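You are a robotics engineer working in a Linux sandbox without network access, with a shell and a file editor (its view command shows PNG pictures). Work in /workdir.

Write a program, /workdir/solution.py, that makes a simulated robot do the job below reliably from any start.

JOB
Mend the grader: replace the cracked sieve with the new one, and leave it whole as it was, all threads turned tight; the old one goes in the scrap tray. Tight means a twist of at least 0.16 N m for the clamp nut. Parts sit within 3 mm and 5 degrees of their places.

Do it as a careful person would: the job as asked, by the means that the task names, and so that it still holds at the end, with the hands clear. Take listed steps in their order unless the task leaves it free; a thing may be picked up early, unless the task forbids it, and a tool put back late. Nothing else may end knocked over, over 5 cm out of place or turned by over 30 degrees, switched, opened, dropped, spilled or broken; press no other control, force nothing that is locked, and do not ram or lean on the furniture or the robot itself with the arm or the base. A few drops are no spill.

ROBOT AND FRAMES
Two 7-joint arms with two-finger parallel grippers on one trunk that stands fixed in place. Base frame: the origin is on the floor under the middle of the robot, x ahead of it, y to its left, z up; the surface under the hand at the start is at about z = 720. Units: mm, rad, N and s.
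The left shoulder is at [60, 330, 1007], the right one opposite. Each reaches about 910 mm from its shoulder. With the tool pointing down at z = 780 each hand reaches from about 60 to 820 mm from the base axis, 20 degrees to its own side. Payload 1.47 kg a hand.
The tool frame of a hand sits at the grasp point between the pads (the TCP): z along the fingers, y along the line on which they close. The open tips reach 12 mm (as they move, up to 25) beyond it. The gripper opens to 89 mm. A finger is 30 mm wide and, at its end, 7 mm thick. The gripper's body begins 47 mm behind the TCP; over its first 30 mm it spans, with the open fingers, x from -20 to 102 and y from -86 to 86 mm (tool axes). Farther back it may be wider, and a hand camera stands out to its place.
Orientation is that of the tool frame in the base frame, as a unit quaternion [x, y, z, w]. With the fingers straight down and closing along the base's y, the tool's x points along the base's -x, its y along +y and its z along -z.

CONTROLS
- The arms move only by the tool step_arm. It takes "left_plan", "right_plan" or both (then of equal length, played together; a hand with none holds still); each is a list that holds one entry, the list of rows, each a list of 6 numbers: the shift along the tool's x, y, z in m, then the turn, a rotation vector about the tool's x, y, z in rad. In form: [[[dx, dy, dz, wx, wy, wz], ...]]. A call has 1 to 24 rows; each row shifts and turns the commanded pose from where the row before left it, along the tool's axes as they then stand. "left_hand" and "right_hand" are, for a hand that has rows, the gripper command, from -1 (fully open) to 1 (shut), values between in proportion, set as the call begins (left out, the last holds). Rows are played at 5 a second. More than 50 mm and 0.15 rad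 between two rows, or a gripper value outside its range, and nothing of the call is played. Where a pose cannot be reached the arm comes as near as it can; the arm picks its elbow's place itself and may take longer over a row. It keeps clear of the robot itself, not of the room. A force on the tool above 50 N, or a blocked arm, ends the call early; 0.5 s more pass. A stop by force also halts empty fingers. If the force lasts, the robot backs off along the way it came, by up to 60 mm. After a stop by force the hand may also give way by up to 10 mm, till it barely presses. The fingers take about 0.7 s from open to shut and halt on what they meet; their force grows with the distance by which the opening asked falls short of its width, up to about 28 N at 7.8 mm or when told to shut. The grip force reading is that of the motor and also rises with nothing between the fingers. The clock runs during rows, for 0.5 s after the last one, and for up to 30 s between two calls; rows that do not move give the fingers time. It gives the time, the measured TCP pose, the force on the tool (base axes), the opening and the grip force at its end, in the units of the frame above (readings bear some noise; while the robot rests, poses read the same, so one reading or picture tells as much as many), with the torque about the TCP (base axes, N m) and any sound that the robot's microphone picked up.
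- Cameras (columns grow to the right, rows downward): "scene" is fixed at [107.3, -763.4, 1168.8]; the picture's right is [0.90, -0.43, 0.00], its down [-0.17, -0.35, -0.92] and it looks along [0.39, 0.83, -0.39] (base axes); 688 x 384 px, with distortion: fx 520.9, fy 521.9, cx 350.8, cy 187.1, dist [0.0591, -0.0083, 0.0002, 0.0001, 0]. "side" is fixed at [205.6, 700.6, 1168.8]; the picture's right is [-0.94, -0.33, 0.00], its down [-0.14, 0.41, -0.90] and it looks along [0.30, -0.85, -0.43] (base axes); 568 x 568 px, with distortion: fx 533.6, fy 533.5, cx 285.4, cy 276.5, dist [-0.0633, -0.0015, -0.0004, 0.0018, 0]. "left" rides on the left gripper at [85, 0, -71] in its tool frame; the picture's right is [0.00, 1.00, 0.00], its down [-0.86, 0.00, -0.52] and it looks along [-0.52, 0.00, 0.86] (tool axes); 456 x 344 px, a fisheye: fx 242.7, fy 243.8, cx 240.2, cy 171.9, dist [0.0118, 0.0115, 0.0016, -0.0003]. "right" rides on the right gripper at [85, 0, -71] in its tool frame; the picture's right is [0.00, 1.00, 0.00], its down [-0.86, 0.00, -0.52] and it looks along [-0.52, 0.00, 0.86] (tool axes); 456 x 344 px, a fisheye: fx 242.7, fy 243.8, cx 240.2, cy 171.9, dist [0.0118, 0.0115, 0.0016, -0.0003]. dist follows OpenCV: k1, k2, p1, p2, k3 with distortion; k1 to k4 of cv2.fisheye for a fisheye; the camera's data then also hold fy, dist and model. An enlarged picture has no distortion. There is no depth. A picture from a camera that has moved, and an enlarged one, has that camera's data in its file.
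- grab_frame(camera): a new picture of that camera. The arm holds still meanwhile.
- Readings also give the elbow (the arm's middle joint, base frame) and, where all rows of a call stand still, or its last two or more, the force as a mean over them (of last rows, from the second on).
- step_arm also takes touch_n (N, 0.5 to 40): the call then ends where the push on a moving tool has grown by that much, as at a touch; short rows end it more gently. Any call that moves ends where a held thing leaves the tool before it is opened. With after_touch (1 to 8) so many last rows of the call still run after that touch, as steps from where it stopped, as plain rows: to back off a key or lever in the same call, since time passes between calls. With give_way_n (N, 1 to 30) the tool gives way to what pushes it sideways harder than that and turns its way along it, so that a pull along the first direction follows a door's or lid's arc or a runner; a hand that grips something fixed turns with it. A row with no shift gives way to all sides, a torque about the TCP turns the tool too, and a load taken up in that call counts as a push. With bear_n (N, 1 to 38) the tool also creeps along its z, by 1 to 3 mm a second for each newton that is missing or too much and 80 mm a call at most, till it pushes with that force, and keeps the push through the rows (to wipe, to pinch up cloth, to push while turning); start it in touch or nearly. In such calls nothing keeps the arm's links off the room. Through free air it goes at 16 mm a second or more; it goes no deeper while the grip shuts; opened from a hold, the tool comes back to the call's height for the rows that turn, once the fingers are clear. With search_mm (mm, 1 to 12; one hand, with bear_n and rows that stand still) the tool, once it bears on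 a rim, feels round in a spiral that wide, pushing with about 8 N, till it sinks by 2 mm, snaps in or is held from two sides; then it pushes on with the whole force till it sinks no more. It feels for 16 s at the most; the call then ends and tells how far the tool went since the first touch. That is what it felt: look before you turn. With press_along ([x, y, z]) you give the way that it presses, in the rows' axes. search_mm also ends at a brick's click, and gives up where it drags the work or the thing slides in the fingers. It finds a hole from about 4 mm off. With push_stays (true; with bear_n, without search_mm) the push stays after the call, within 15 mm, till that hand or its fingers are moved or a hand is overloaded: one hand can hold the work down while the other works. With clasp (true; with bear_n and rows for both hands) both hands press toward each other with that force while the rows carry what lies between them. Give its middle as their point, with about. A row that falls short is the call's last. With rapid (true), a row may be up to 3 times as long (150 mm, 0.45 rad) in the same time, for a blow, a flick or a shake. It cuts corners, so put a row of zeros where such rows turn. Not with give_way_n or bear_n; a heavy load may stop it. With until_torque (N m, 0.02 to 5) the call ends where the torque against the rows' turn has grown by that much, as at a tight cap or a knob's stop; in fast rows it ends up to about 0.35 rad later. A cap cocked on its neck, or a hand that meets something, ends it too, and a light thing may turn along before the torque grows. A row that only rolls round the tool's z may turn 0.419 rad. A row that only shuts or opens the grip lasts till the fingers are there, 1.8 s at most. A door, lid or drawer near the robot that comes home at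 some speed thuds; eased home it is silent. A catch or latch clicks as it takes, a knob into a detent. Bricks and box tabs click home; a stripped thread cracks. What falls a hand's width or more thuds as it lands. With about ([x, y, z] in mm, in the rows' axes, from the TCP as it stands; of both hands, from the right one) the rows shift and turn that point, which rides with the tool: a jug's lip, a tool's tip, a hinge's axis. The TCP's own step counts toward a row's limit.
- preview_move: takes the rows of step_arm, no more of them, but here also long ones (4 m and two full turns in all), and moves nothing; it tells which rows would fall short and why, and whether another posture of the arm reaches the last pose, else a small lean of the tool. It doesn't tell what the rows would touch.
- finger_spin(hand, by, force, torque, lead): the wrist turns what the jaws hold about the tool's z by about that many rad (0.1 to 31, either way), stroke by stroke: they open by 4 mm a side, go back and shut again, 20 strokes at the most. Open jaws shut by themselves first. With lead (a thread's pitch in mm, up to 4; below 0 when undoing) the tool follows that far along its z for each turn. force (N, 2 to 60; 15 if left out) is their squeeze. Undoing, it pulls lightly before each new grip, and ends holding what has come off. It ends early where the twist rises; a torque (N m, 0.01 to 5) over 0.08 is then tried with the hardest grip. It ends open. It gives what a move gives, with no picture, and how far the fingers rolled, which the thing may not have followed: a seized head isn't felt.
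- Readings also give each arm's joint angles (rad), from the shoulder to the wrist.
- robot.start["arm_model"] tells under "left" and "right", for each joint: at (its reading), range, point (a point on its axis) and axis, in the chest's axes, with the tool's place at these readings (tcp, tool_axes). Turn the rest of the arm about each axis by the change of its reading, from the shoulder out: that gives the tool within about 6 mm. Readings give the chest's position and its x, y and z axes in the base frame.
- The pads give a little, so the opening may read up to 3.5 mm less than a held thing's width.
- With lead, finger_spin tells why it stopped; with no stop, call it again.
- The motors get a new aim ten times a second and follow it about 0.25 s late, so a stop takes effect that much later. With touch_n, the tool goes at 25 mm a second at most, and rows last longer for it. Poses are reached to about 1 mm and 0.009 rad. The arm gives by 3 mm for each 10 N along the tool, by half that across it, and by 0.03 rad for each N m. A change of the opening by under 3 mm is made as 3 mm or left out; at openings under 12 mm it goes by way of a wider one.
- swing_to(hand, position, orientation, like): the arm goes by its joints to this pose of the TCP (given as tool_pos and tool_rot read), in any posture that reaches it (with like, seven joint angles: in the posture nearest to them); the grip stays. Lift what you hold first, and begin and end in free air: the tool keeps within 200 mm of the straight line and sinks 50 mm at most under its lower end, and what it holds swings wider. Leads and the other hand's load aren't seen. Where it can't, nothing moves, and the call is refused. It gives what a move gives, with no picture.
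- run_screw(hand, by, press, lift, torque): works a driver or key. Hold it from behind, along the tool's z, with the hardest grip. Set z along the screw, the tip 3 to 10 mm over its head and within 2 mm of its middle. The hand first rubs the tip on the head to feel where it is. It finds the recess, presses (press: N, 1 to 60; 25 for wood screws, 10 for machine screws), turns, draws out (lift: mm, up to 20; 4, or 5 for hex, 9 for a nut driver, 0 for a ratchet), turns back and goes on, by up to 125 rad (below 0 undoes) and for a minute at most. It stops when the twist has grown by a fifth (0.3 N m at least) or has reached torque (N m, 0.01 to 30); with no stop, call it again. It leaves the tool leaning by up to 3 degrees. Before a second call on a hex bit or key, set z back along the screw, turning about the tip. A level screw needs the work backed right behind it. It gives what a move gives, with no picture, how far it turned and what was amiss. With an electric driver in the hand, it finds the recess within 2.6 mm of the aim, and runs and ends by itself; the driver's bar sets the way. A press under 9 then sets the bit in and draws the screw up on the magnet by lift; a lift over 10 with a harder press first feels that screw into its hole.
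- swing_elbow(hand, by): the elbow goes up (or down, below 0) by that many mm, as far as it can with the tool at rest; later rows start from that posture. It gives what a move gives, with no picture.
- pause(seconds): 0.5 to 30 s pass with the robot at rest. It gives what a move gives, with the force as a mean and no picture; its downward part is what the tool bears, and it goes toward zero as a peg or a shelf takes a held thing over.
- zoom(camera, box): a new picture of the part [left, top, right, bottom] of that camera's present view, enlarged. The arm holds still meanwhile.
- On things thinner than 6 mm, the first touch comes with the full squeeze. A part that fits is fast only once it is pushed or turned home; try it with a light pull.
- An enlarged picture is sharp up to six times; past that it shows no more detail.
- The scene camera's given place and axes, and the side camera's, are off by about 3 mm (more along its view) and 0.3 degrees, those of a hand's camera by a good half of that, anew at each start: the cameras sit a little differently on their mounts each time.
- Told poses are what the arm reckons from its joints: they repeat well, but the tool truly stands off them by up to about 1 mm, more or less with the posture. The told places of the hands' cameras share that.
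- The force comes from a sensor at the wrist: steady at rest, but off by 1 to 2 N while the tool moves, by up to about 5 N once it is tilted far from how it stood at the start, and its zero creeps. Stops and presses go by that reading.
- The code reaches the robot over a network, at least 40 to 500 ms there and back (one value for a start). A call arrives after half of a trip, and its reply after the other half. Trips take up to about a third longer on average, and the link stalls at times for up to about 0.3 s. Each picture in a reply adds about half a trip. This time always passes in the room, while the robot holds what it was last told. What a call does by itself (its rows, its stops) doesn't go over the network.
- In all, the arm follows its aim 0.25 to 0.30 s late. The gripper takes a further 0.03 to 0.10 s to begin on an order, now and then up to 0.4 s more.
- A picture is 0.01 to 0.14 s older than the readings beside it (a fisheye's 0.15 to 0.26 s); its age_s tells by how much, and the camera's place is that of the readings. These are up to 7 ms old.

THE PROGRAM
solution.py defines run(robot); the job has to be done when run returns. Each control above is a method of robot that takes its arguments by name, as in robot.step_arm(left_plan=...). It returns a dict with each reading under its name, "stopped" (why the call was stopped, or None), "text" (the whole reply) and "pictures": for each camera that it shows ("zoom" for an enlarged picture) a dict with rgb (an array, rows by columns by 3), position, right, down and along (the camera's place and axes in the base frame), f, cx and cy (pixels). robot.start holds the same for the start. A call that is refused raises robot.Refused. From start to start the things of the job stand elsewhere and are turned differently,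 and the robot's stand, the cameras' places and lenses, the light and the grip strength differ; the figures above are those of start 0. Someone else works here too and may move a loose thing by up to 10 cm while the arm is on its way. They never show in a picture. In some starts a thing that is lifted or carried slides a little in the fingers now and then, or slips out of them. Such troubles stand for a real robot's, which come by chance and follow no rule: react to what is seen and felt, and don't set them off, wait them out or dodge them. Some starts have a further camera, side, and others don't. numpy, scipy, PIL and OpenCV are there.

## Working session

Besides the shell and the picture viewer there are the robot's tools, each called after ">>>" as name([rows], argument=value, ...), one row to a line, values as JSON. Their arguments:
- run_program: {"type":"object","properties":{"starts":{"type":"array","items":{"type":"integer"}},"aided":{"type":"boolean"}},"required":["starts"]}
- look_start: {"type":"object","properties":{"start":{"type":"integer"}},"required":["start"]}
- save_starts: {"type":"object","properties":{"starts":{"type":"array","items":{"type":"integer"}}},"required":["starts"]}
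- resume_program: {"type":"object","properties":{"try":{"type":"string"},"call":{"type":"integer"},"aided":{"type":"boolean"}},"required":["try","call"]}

Start 0 reads:
t: 0.0
left_tool_pos: [447.9, 116.7, 1043.6]
left_tool_rot: [0.001, 1.0, 0.0, 0.0]
left_wrist_force: [0.1, -0.1, 0.0]
left_wrist_torque: [0.01, 0.01, 0.0]
left_opening: 88.8
left_grasp_force: 0.0
left_joint angles: [0.475, -0.126, 0.026, 1.958, 0.003, 1.309, -2.642]
left_elbow: [73.1, 321.8, 1304.0]
right_tool_pos: [396.9, -236.1, 1053.2]
right_tool_rot: [-0.001, 1.0, 0.0, -0.001]
right_wrist_force: [0.0, 0.0, 0.0]
right_wrist_torque: [0.0, 0.0, 0.0]
right_opening: 88.8
right_grasp_force: 0.2
right_joint angles: [1.325, -0.684, -0.768, 2.19, -0.456, 1.492, -2.423]
right_elbow: [57.1, -490.0, 1258.0]
chest position: [-0.1, -0.0, 1007.0]
chest axes: [[1.0, -0.0002, 0.0], [0.0002, 1.0, 0.0], [0.0, 0.0, 1.0]]
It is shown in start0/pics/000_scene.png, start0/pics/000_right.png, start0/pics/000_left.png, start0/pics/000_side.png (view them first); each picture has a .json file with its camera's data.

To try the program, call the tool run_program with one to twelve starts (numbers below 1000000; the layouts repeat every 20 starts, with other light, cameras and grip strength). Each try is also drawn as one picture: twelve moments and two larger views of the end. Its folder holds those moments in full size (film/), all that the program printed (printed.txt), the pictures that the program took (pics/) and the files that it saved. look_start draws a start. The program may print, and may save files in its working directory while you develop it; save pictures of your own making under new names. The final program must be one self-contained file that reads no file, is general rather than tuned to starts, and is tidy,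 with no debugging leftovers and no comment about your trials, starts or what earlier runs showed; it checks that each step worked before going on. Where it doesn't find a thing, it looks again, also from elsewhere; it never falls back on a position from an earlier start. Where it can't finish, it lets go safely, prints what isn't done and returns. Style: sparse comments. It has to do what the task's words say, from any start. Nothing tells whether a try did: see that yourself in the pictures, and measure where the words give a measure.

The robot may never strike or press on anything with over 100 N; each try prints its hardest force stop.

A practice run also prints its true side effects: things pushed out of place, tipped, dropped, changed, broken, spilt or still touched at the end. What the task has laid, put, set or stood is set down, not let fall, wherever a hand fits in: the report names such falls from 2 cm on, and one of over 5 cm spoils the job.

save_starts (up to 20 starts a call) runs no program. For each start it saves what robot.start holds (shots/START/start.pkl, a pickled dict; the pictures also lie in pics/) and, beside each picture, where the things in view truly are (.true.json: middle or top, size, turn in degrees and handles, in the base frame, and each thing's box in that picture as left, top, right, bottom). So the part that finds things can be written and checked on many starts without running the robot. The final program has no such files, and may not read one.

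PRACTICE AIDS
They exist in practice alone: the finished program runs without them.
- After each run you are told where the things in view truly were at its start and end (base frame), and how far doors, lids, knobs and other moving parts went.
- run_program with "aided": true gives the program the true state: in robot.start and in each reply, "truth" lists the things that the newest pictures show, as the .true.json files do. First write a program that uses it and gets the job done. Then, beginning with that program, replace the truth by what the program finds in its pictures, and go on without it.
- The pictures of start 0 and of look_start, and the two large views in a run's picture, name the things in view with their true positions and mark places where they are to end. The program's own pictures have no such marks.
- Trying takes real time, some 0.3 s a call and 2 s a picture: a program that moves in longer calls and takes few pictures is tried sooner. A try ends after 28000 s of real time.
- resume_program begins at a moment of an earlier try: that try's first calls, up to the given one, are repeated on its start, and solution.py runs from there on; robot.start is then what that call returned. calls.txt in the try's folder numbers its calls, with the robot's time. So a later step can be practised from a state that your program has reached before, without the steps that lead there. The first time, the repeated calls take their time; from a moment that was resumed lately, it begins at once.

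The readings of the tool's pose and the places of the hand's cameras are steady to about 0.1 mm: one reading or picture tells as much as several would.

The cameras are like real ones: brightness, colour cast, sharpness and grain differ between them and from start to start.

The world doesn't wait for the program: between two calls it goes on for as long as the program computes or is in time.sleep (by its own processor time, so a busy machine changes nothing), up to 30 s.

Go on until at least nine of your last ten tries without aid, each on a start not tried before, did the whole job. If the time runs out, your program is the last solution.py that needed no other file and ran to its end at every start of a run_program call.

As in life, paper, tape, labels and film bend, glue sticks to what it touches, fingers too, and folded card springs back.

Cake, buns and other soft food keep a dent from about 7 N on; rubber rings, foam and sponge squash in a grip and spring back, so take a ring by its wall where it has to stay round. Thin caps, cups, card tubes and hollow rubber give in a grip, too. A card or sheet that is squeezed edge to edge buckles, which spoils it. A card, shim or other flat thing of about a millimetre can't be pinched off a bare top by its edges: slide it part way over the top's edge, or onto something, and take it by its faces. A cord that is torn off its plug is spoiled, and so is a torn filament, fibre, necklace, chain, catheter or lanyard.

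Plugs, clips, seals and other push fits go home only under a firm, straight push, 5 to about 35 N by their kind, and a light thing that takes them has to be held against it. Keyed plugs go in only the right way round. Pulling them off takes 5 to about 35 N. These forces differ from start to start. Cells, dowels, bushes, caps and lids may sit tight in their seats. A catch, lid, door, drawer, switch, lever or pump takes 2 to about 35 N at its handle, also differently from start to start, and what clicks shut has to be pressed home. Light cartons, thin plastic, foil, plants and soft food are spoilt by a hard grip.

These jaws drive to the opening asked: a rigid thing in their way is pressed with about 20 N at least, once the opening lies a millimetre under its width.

```bash
cd /workdir; ls -laR . | head -50; cat start0/pics/*.json; nproc; free -g; python3 -c "import cv2, scipy, numpy; print(cv2.__version__, scipy.__version__, numpy.__version__)"; pip list 2>/dev/null | head -80
```

```text
.:
total 16
drwxr-xr-x  4 agent agent 4096 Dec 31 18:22 .
drwxr-xr-x 22 root  root  4096 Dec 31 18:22 ..
drwxr-xr-x  2 agent agent 4096 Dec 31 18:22 pics
drwxr-xr-x  3 agent agent 4096 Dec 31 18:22 start0

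./pics:
total 8
drwxr-xr-x 2 agent agent 4096 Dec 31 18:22 .
drwxr-xr-x 4 agent agent 4096 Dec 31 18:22 ..

./start0:
total 12
drwxr-xr-x 3 agent agent 4096 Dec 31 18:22 .
drwxr-xr-x 4 agent agent 4096 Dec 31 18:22 ..
drwxr-xr-x 2 agent agent 4096 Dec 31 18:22 pics

./start0/pics:
total 1336
drwxr-xr-x 2 agent agent   4096 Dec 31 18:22 .
drwxr-xr-x 3 agent agent   4096 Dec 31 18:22 ..
-rw-r--r-- 1 agent agent    271 Jan  1  1970 000_left.json
-rw-r--r-- 1 agent agent 270658 Jan  1  1970 000_left.png
-rw-r--r-- 1 agent agent    271 Jan  1  1970 000_right.json
-rw-r--r-- 1 agent agent 242821 Jan  1  1970 000_right.png
-rw-r--r-- 1 agent agent    274 Jan  1  1970 000_scene.json
-rw-r--r-- 1 agent agent 413626 Jan  1  1970 000_scene.png
-rw-r--r-- 1 agent agent    275 Jan  1  1970 000_side.json
-rw-r--r-- 1 agent agent 407831 Jan  1  1970 000_side.png
{"position": [361.9, 117.5, 1115.5], "right": [0.0016, 1.0, -0.0012], "down": [0.8556, -0.0008, 0.5177], "along": [0.5177, -0.0019, -0.8556], "f": 242.7, "cx": 240.2, "cy": 171.9, "fy": 243.8, "dist": [0.0118, 0.0115, 0.0016, -0.0003], "model": "fisheye", "age_s": 0.207}{"position": [312.0, -237.0, 1123.4], "right": [-0.0021, 1.0, -0.0014], "down": [0.8565, 0.0025, 0.5162], "along": [0.5162, -0.0001, -0.8565], "f": 242.7, "cx": 240.2, "cy": 171.9, "fy": 243.8, "dist": [0.0118, 0.0115, 0.0016, -0.0003], "model": "fisheye", "age_s": 0.21}{"position": [107.3, -763.4, 1168.8], "right": [0.9043, -0.4268, 0.0], "down": [-0.1657, -0.351, -0.9216], "along": [0.3934, 0.8334, -0.3882], "f": 520.9, "cx": 350.8, "cy": 187.1, "fy": 521.9, "dist": [0.0591, -0.0083, 0.0002, 0.0001, 0], "model": "radial", "age_s": 0.097}{"position": [205.6, 700.6, 1168.8], "right": [-0.9447, -0.328, 0.0], "down": [-0.1408, 0.4054, -0.9032], "along": [0.2963, -0.8532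, -0.4292], "f": 533.6, "cx": 285.4, "cy": 276.5, "fy": 533.5, "dist": [-0.0633, -0.0015, -0.0004, 0.0018, 0], "model": "radial", "age_s": 0.08}2
               total        used        free      shared  buff/cache   available
Mem:               3           0           3           0           0           3
Swap:              0           0           0
4.12.0 1.16.1 2.3.5
```

View /workdir/start0/pics/000_scene.png

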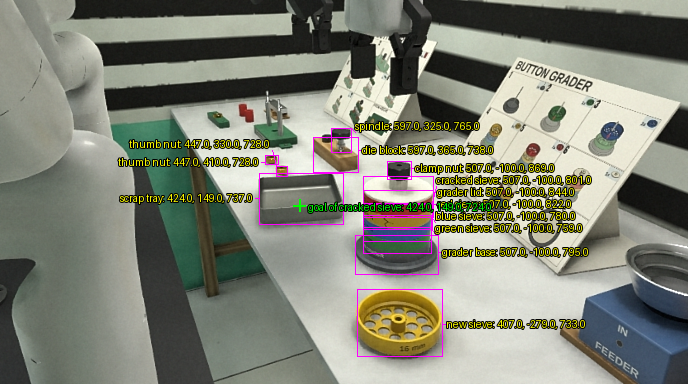

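View /workdir/start0/pics/000_right.png

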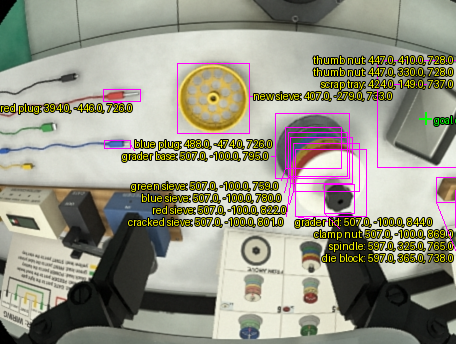

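View /workdir/start0/pics/000_left.png

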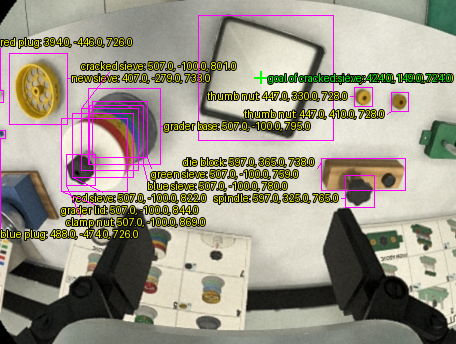

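View /workdir/start0/pics/000_side.png

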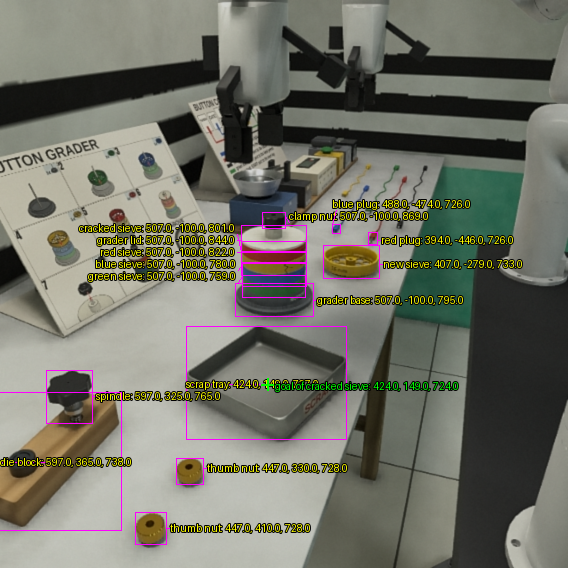

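>>> save_starts(starts=[0,1,2,3,4,5,6,7,8,9,10,11,12,13,14,15,16,17,18,19])

```text
shots/0: start.pkl, pics/000_scene.true.json, pics/000_right.true.json, pics/000_left.true.json, pics/000_side.true.json
shots/1: start.pkl, pics/000_scene.true.json, pics/000_right.true.json, pics/000_left.true.json, pics/000_side.true.json
shots/2: start.pkl, pics/000_scene.true.json, pics/000_right.true.json, pics/000_left.true.json, pics/000_side.true.json
shots/3: start.pkl, pics/000_scene.true.json, pics/000_right.true.json, pics/000_left.true.json, pics/000_side.true.json
shots/4: start.pkl, pics/000_scene.true.json, pics/000_right.true.json, pics/000_left.true.json, pics/000_side.true.json
shots/5: start.pkl, pics/000_scene.true.json, pics/000_right.true.json, pics/000_left.true.json, pics/000_side.true.json
shots/6: start.pkl, pics/000_scene.true.json, pics/000_right.true.json, pics/000_left.true.json, pics/000_side.true.json
shots/7: start.pkl, pics/000_scene.true.json, pics/000_right.true.json, pics/000_left.true.json, pics/000_side.true.json
shots/8: start.pkl, pics/000_scene.true.json, pics/000_right.true.json, pics/000_left.true.json, pics/000_side.true.json
shots/9: start.pkl, pics/000_scene.true.json, pics/000_right.true.json, pics/000_left.true.json, pics/000_side.true.json
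shots/10: start.pkl, pics/000_scene.true.json, pics/000_right.true.json, pics/000_left.true.json, pics/000_side.true.json
shots/11: start.pkl, pics/000_scene.true.json, pics/000_right.true.json, pics/000_left.true.json, pics/000_side.true.json
shots/12: start.pkl, pics/000_scene.true.json, pics/000_right.true.json, pics/000_left.true.json, pics/000_side.true.json
shots/13: start.pkl, pics/000_scene.true.json, pics/000_right.true.json, pics/000_left.true.json, pics/000_side.true.json
shots/14: start.pkl, pics/000_scene.true.json, pics/000_right.true.json, pics/000_left.true.json, pics/000_side.true.json
shots/15: start.pkl, pics/000_scene.true.json, pics/000_right.true.json, pics/000_left.true.json, pics/000_side.true.json
shots/16: start.pkl, pics/000_scene.true.json, pics/000_right.true.json, pics/000_left.true.json, pics/000_side.true.json
shots/17: start.pkl, pics/000_scene.true.json, pics/000_right.true.json, pics/000_left.true.json, pics/000_side.true.json
shots/18: start.pkl, pics/000_scene.true.json, pics/000_right.true.json, pics/000_left.true.json, pics/000_side.true.json
shots/19: start.pkl, pics/000_scene.true.json, pics/000_right.true.json, pics/000_left.true.json, pics/000_side.true.json
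```

```bash
cd /workdir; ls shots/0 shots/0/pics shots/1/pics; cat shots/0/pics/000_scene.true.json; echo; python3 -c "
import pickle
s=pickle.load(open('shots/0/start.pkl','rb'))
for k,v in s.items():
    if k=='pictures':
        for c,p in v.items(): print(c,{a:(b.shape if a=='rgb' else b) for a,b in p.items()})
    else: print(k,':',v)
"
```

```text
shots/0:
pics
start.pkl

shots/0/pics:
000_left.json
000_left.png
000_left.true.json
000_right.json
000_right.png
000_right.true.json
000_scene.json
000_scene.png
000_scene.true.json
000_side.json
000_side.png
000_side.true.json

shots/1/pics:
000_left.json
000_left.png
000_left.true.json
000_right.json
000_right.png
000_right.true.json
000_scene.json
000_scene.png
000_scene.true.json
000_side.json
000_side.png
000_side.true.json
{"time_s": 0.0, "things": [{"name": "green sieve", "centre": [507.0, -100.0, 759.0], "size": [112.0, 112.0, 27.0], "yaw": -90.0, "tilt": 0, "foot_top_z": [746.0, 773.0], "box": [363, 227, 431, 253]}, {"name": "blue sieve", "centre": [507.0, -100.0, 780.0], "size": [112.0, 112.0, 27.0], "yaw": -90.0, "tilt": 0, "foot_top_z": [767.0, 794.0], "box": [363, 215, 431, 241]}, {"name": "new sieve", "centre": [407.0, -279.0, 733.0], "size": [112.0, 112.0, 27.0], "yaw": 169.0, "tilt": 0, "foot_top_z": [720.0, 747.0], "box": [357, 289, 442, 356]}, {"name": "red sieve", "centre": [507.0, -100.0, 822.0], "size": [112.0, 112.0, 27.0], "yaw": -90.0, "tilt": 0, "foot_top_z": [809.0, 836.0], "box": [363, 190, 433, 217]}, {"name": "grader lid", "centre": [507.0, -100.0, 844.0], "size": [112.0, 112.0, 28.0], "yaw": -90.0, "tilt": 0, "foot_top_z": [830.0, 858.0], "box": [363, 176, 433, 204]}, {"name": "clamp nut", "centre": [507.0, -100.0, 869.0], "size": [40.0, 40.0, 20.0], "yaw": -90.0, "tilt": 0, "foot_top_z":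 [859.0, 879.0], "box": [387, 161, 411, 179]}, {"name": "cracked sieve", "centre": [507.0, -100.0, 801.0], "size": [112.0, 112.0, 27.0], "yaw": -90.0, "tilt": 0, "foot_top_z": [788.0, 815.0], "box": [363, 203, 432, 229]}, {"name": "scrap tray", "top": [424.0, 149.0, 724.0], "size": [150.0, 150.0], "yaw": -106.0}, {"name": "scrap tray", "centre": [424.0, 149.0, 737.0], "size": [160.0, 160.0, 35.0], "yaw": -106.0, "tilt": 0, "foot_top_z": [720.0, 755.0], "box": [259, 173, 343, 224]}, {"name": "spindle", "centre": [597.0, 325.0, 765.0], "size": [50.0, 43.0, 83.0], "yaw": -90.0, "tilt": 0, "foot_top_z": [724.0, 807.0], "box": [331, 128, 351, 152]}, {"name": "grader base", "centre": [507.0, -100.0, 795.0], "size": [140.0, 140.0, 150.0], "yaw": -90.0, "tilt": 0, "foot_top_z": [720.0, 870.0], "box": [355, 235, 438, 274]}, {"name": "thumb nut", "centre": [447.0, 330.0, 728.0], "size": [28.0, 28.0, 16.0], "yaw": -90.0, "tilt": 0, "foot_top_z": [720.0, 736.0], "box": [276, 166, 287, 176]}, {"name": "red plug", "centre": [394.0, -446.0, 726.0], "size": [13.0, 12.0, 72.0], "yaw": 0.0, "tilt": 90, "foot_top_z": [720.0, 732.0]}, {"name": "blue plug", "centre": [488.0, -474.0, 726.0], "size": [13.0, 12.0, 56.0], "yaw": 0.0, "tilt": 90, "foot_top_z": [720.0, 732.0]}, {"name": "die block", "centre": [597.0, 365.0, 738.0], "size": [170.0, 50.0, 36.0], "yaw": -90.0, "tilt": 0, "foot_top_z": [720.0, 756.0], "box": [313, 137, 358, 172]}, {"name": "thumb nut", "centre": [447.0, 410.0, 728.0], "size": [28.0, 28.0, 16.0], "yaw": -90.0, "tilt": 0, "foot_top_z": [720.0, 736.0], "box": [265, 155, 278, 164]}]}
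stopped : None
text : t: 0.0
left_tool_pos: [447.9, 116.7, 1043.6]
left_tool_rot: [0.001, 1.0, 0.0, 0.0]
left_wrist_force: [0.1, -0.1, 0.0]
left_wrist_torque: [0.01, 0.01, 0.0]
left_opening: 88.8
left_grasp_force: 0.0
left_joint angles: [0.475, -0.126, 0.026, 1.958, 0.003, 1.309, -2.642]
left_elbow: [73.1, 321.8, 1304.0]
right_tool_pos: [396.9, -236.1, 1053.2]
right_tool_rot: [-0.001, 1.0, 0.0, -0.001]
right_wrist_force: [0.0, 0.0, 0.0]
right_wrist_torque: [0.0, 0.0, 0.0]
right_opening: 88.8
right_grasp_force: 0.2
right_joint angles: [1.325, -0.684, -0.768, 2.19, -0.456, 1.492, -2.423]
right_elbow: [57.1, -490.0, 1258.0]
chest position: [-0.1, -0.0, 1007.0]
chest axes: [[1.0, -0.0002, 0.0], [0.0002, 1.0, 0.0], [0.0, 0.0, 1.0]]
t : 0.0
left_tool_pos : [447.9, 116.7, 1043.6]
left_tool_rot : [0.001, 1.0, 0.0, 0.0]
left_wrist_force : [0.1, -0.1, 0.0]
left_wrist_torque : [0.01, 0.01, 0.0]
left_opening : 88.8
left_grasp_force : 0.0
left_joint angles : [0.475, -0.126, 0.026, 1.958, 0.003, 1.309, -2.642]
left_elbow : [73.1, 321.8, 1304.0]
right_tool_pos : [396.9, -236.1, 1053.2]
right_tool_rot : [-0.001, 1.0, 0.0, -0.001]
right_wrist_force : [0.0, 0.0, 0.0]
right_wrist_torque : [0.0, 0.0, 0.0]
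right_opening : 88.8
right_grasp_force : 0.2
right_joint angles : [1.325, -0.684, -0.768, 2.19, -0.456, 1.492, -2.423]
right_elbow : [57.1, -490.0, 1258.0]
chest position : [-0.1, -0.0, 1007.0]
chest axes : [[1.0, -0.0002, 0.0], [0.0002, 1.0, 0.0], [0.0, 0.0, 1.0]]
scene {'position': array([ 107.3, -763.4, 1168.8]), 'right': array([ 0.9043, -0.4268,  0.    ]), 'down': array([-0.1657, -0.351 , -0.9216]), 'along': array([ 0.3934,  0.8334, -0.3882]), 'f': 520.9, 'cx': 350.8, 'cy': 187.1, 'fy': 521.9, 'dist': array([ 0.0591, -0.0083,  0.0002,  0.0001,  0.    ]), 'model': 'radial', 'age_s': 0.097, 'rgb': (384, 688, 3)}
right {'position': array([ 312. , -237. , 1123.4]), 'right': array([-0.0021,  1.    , -0.0014]), 'down': array([0.8565, 0.0025, 0.5162]), 'along': array([ 5.162e-01, -1.000e-04, -8.565e-01]), 'f': 242.7, 'cx': 240.2, 'cy': 171.9, 'fy': 243.8, 'dist': array([ 0.0118,  0.0115,  0.0016, -0.0003]), 'model': 'fisheye', 'age_s': 0.21, 'rgb': (344, 456, 3)}
left {'position': array([ 361.9,  117.5, 1115.5]), 'right': array([ 0.0016,  1.    , -0.0012]), 'down': array([ 8.556e-01, -8.000e-04,  5.177e-01]), 'along': array([ 0.5177, -0.0019, -0.8556]), 'f': 242.7, 'cx': 240.2, 'cy': 171.9, 'fy': 243.8, 'dist': array([ 0.0118,  0.0115,  0.0016, -0.0003]), 'model': 'fisheye', 'age_s': 0.207, 'rgb': (344, 456, 3)}
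side {'position': array([ 205.6,  700.6, 1168.8]), 'right': array([-0.9447, -0.328 ,  0.    ]), 'down': array([-0.1408,  0.4054, -0.9032]), 'along': array([ 0.2963, -0.8532, -0.4292]), 'f': 533.6, 'cx': 285.4, 'cy': 276.5, 'fy': 533.5, 'dist': array([-0.0633, -0.0015, -0.0004,  0.0018,  0.    ]), 'model': 'radial', 'age_s': 0.08, 'rgb': (568, 568, 3)}
arm_model : {'left': {'at': [0.47403, -0.12514, 0.02688, 1.95808, 0.00314, 1.30847, -2.6426], 'range': [[-3.05433, 3.05433], [-2.02458, 2.05949], [-3.05433, 3.05433], [-0.05236, 3.15905], [-3.05433, 3.05433], [-1.65806, 3.10669], [-3.05433, 3.05433]], 'point': [[60.0, 330.0, 0.0], [60.0, 330.0, 0.0], [27.5, 346.7, 290.7], [73.2, 321.7, 297.3], [381.0, 153.2, 283.3], [381.0, 153.2, 283.3], [447.7, 116.8, 186.3]], 'axis': [[0.0, 0.0, -1.0], [0.4566, 0.8897, 0.0], [0.111, -0.057, -0.9922], [0.4801, 0.8772, 0.0034], [-0.8476, 0.463, 0.2592], [0.4794, 0.8776, 0.0003], [-0.0002, -0.0002, 1.0]], 'slides': [False, False, False, False, False, False, False], 'tcp': [447.7, 116.9, 36.5], 'tool_axes': [[-1.0, 0.001, -0.0002], [0.001, 1.0, 0.0002], [0.0002, 0.0002, -1.0]]}, 'right': {'at': [1.32523, -0.68452, -0.76707, 2.19004, -0.45483, 1.49295, -2.42199], 'range': [[-3.05433, 3.05433], [-2.02458, 2.05949], [-3.05433, 3.05433], [-0.05236, 3.15905], [-3.05433, 3.05433], [-1.65806, 3.10669], [-3.05433, 3.05433]], 'point': [[60.0, -330.0, 0.0], [60.0, -330.0, 0.0], [14.9, -509.7, 227.0], [57.4, -490.2, 250.9], [340.2, -286.4, 293.2], [340.2, -286.4, 293.2], [397.1, -236.1, 196.1]], 'axis': [[0.0, 0.0, 1.0], [-0.97, 0.2432, 0.0], [-0.1538, -0.6133, 0.7748], [-0.5676, 0.6966, 0.4388], [0.7479, 0.6591, -0.0791], [-0.6611, 0.7503, 0.001], [-0.0017, -0.0001, -1.0]], 'slides': [False, False, False, False, False, False, False], 'tcp': [396.9, -236.2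, 46.3], 'tool_axes': [[-1.0, -0.0026, 0.0017], [-0.0026, 1.0, -0.0001], [-0.0017, -0.0001, -1.0]]}}
```

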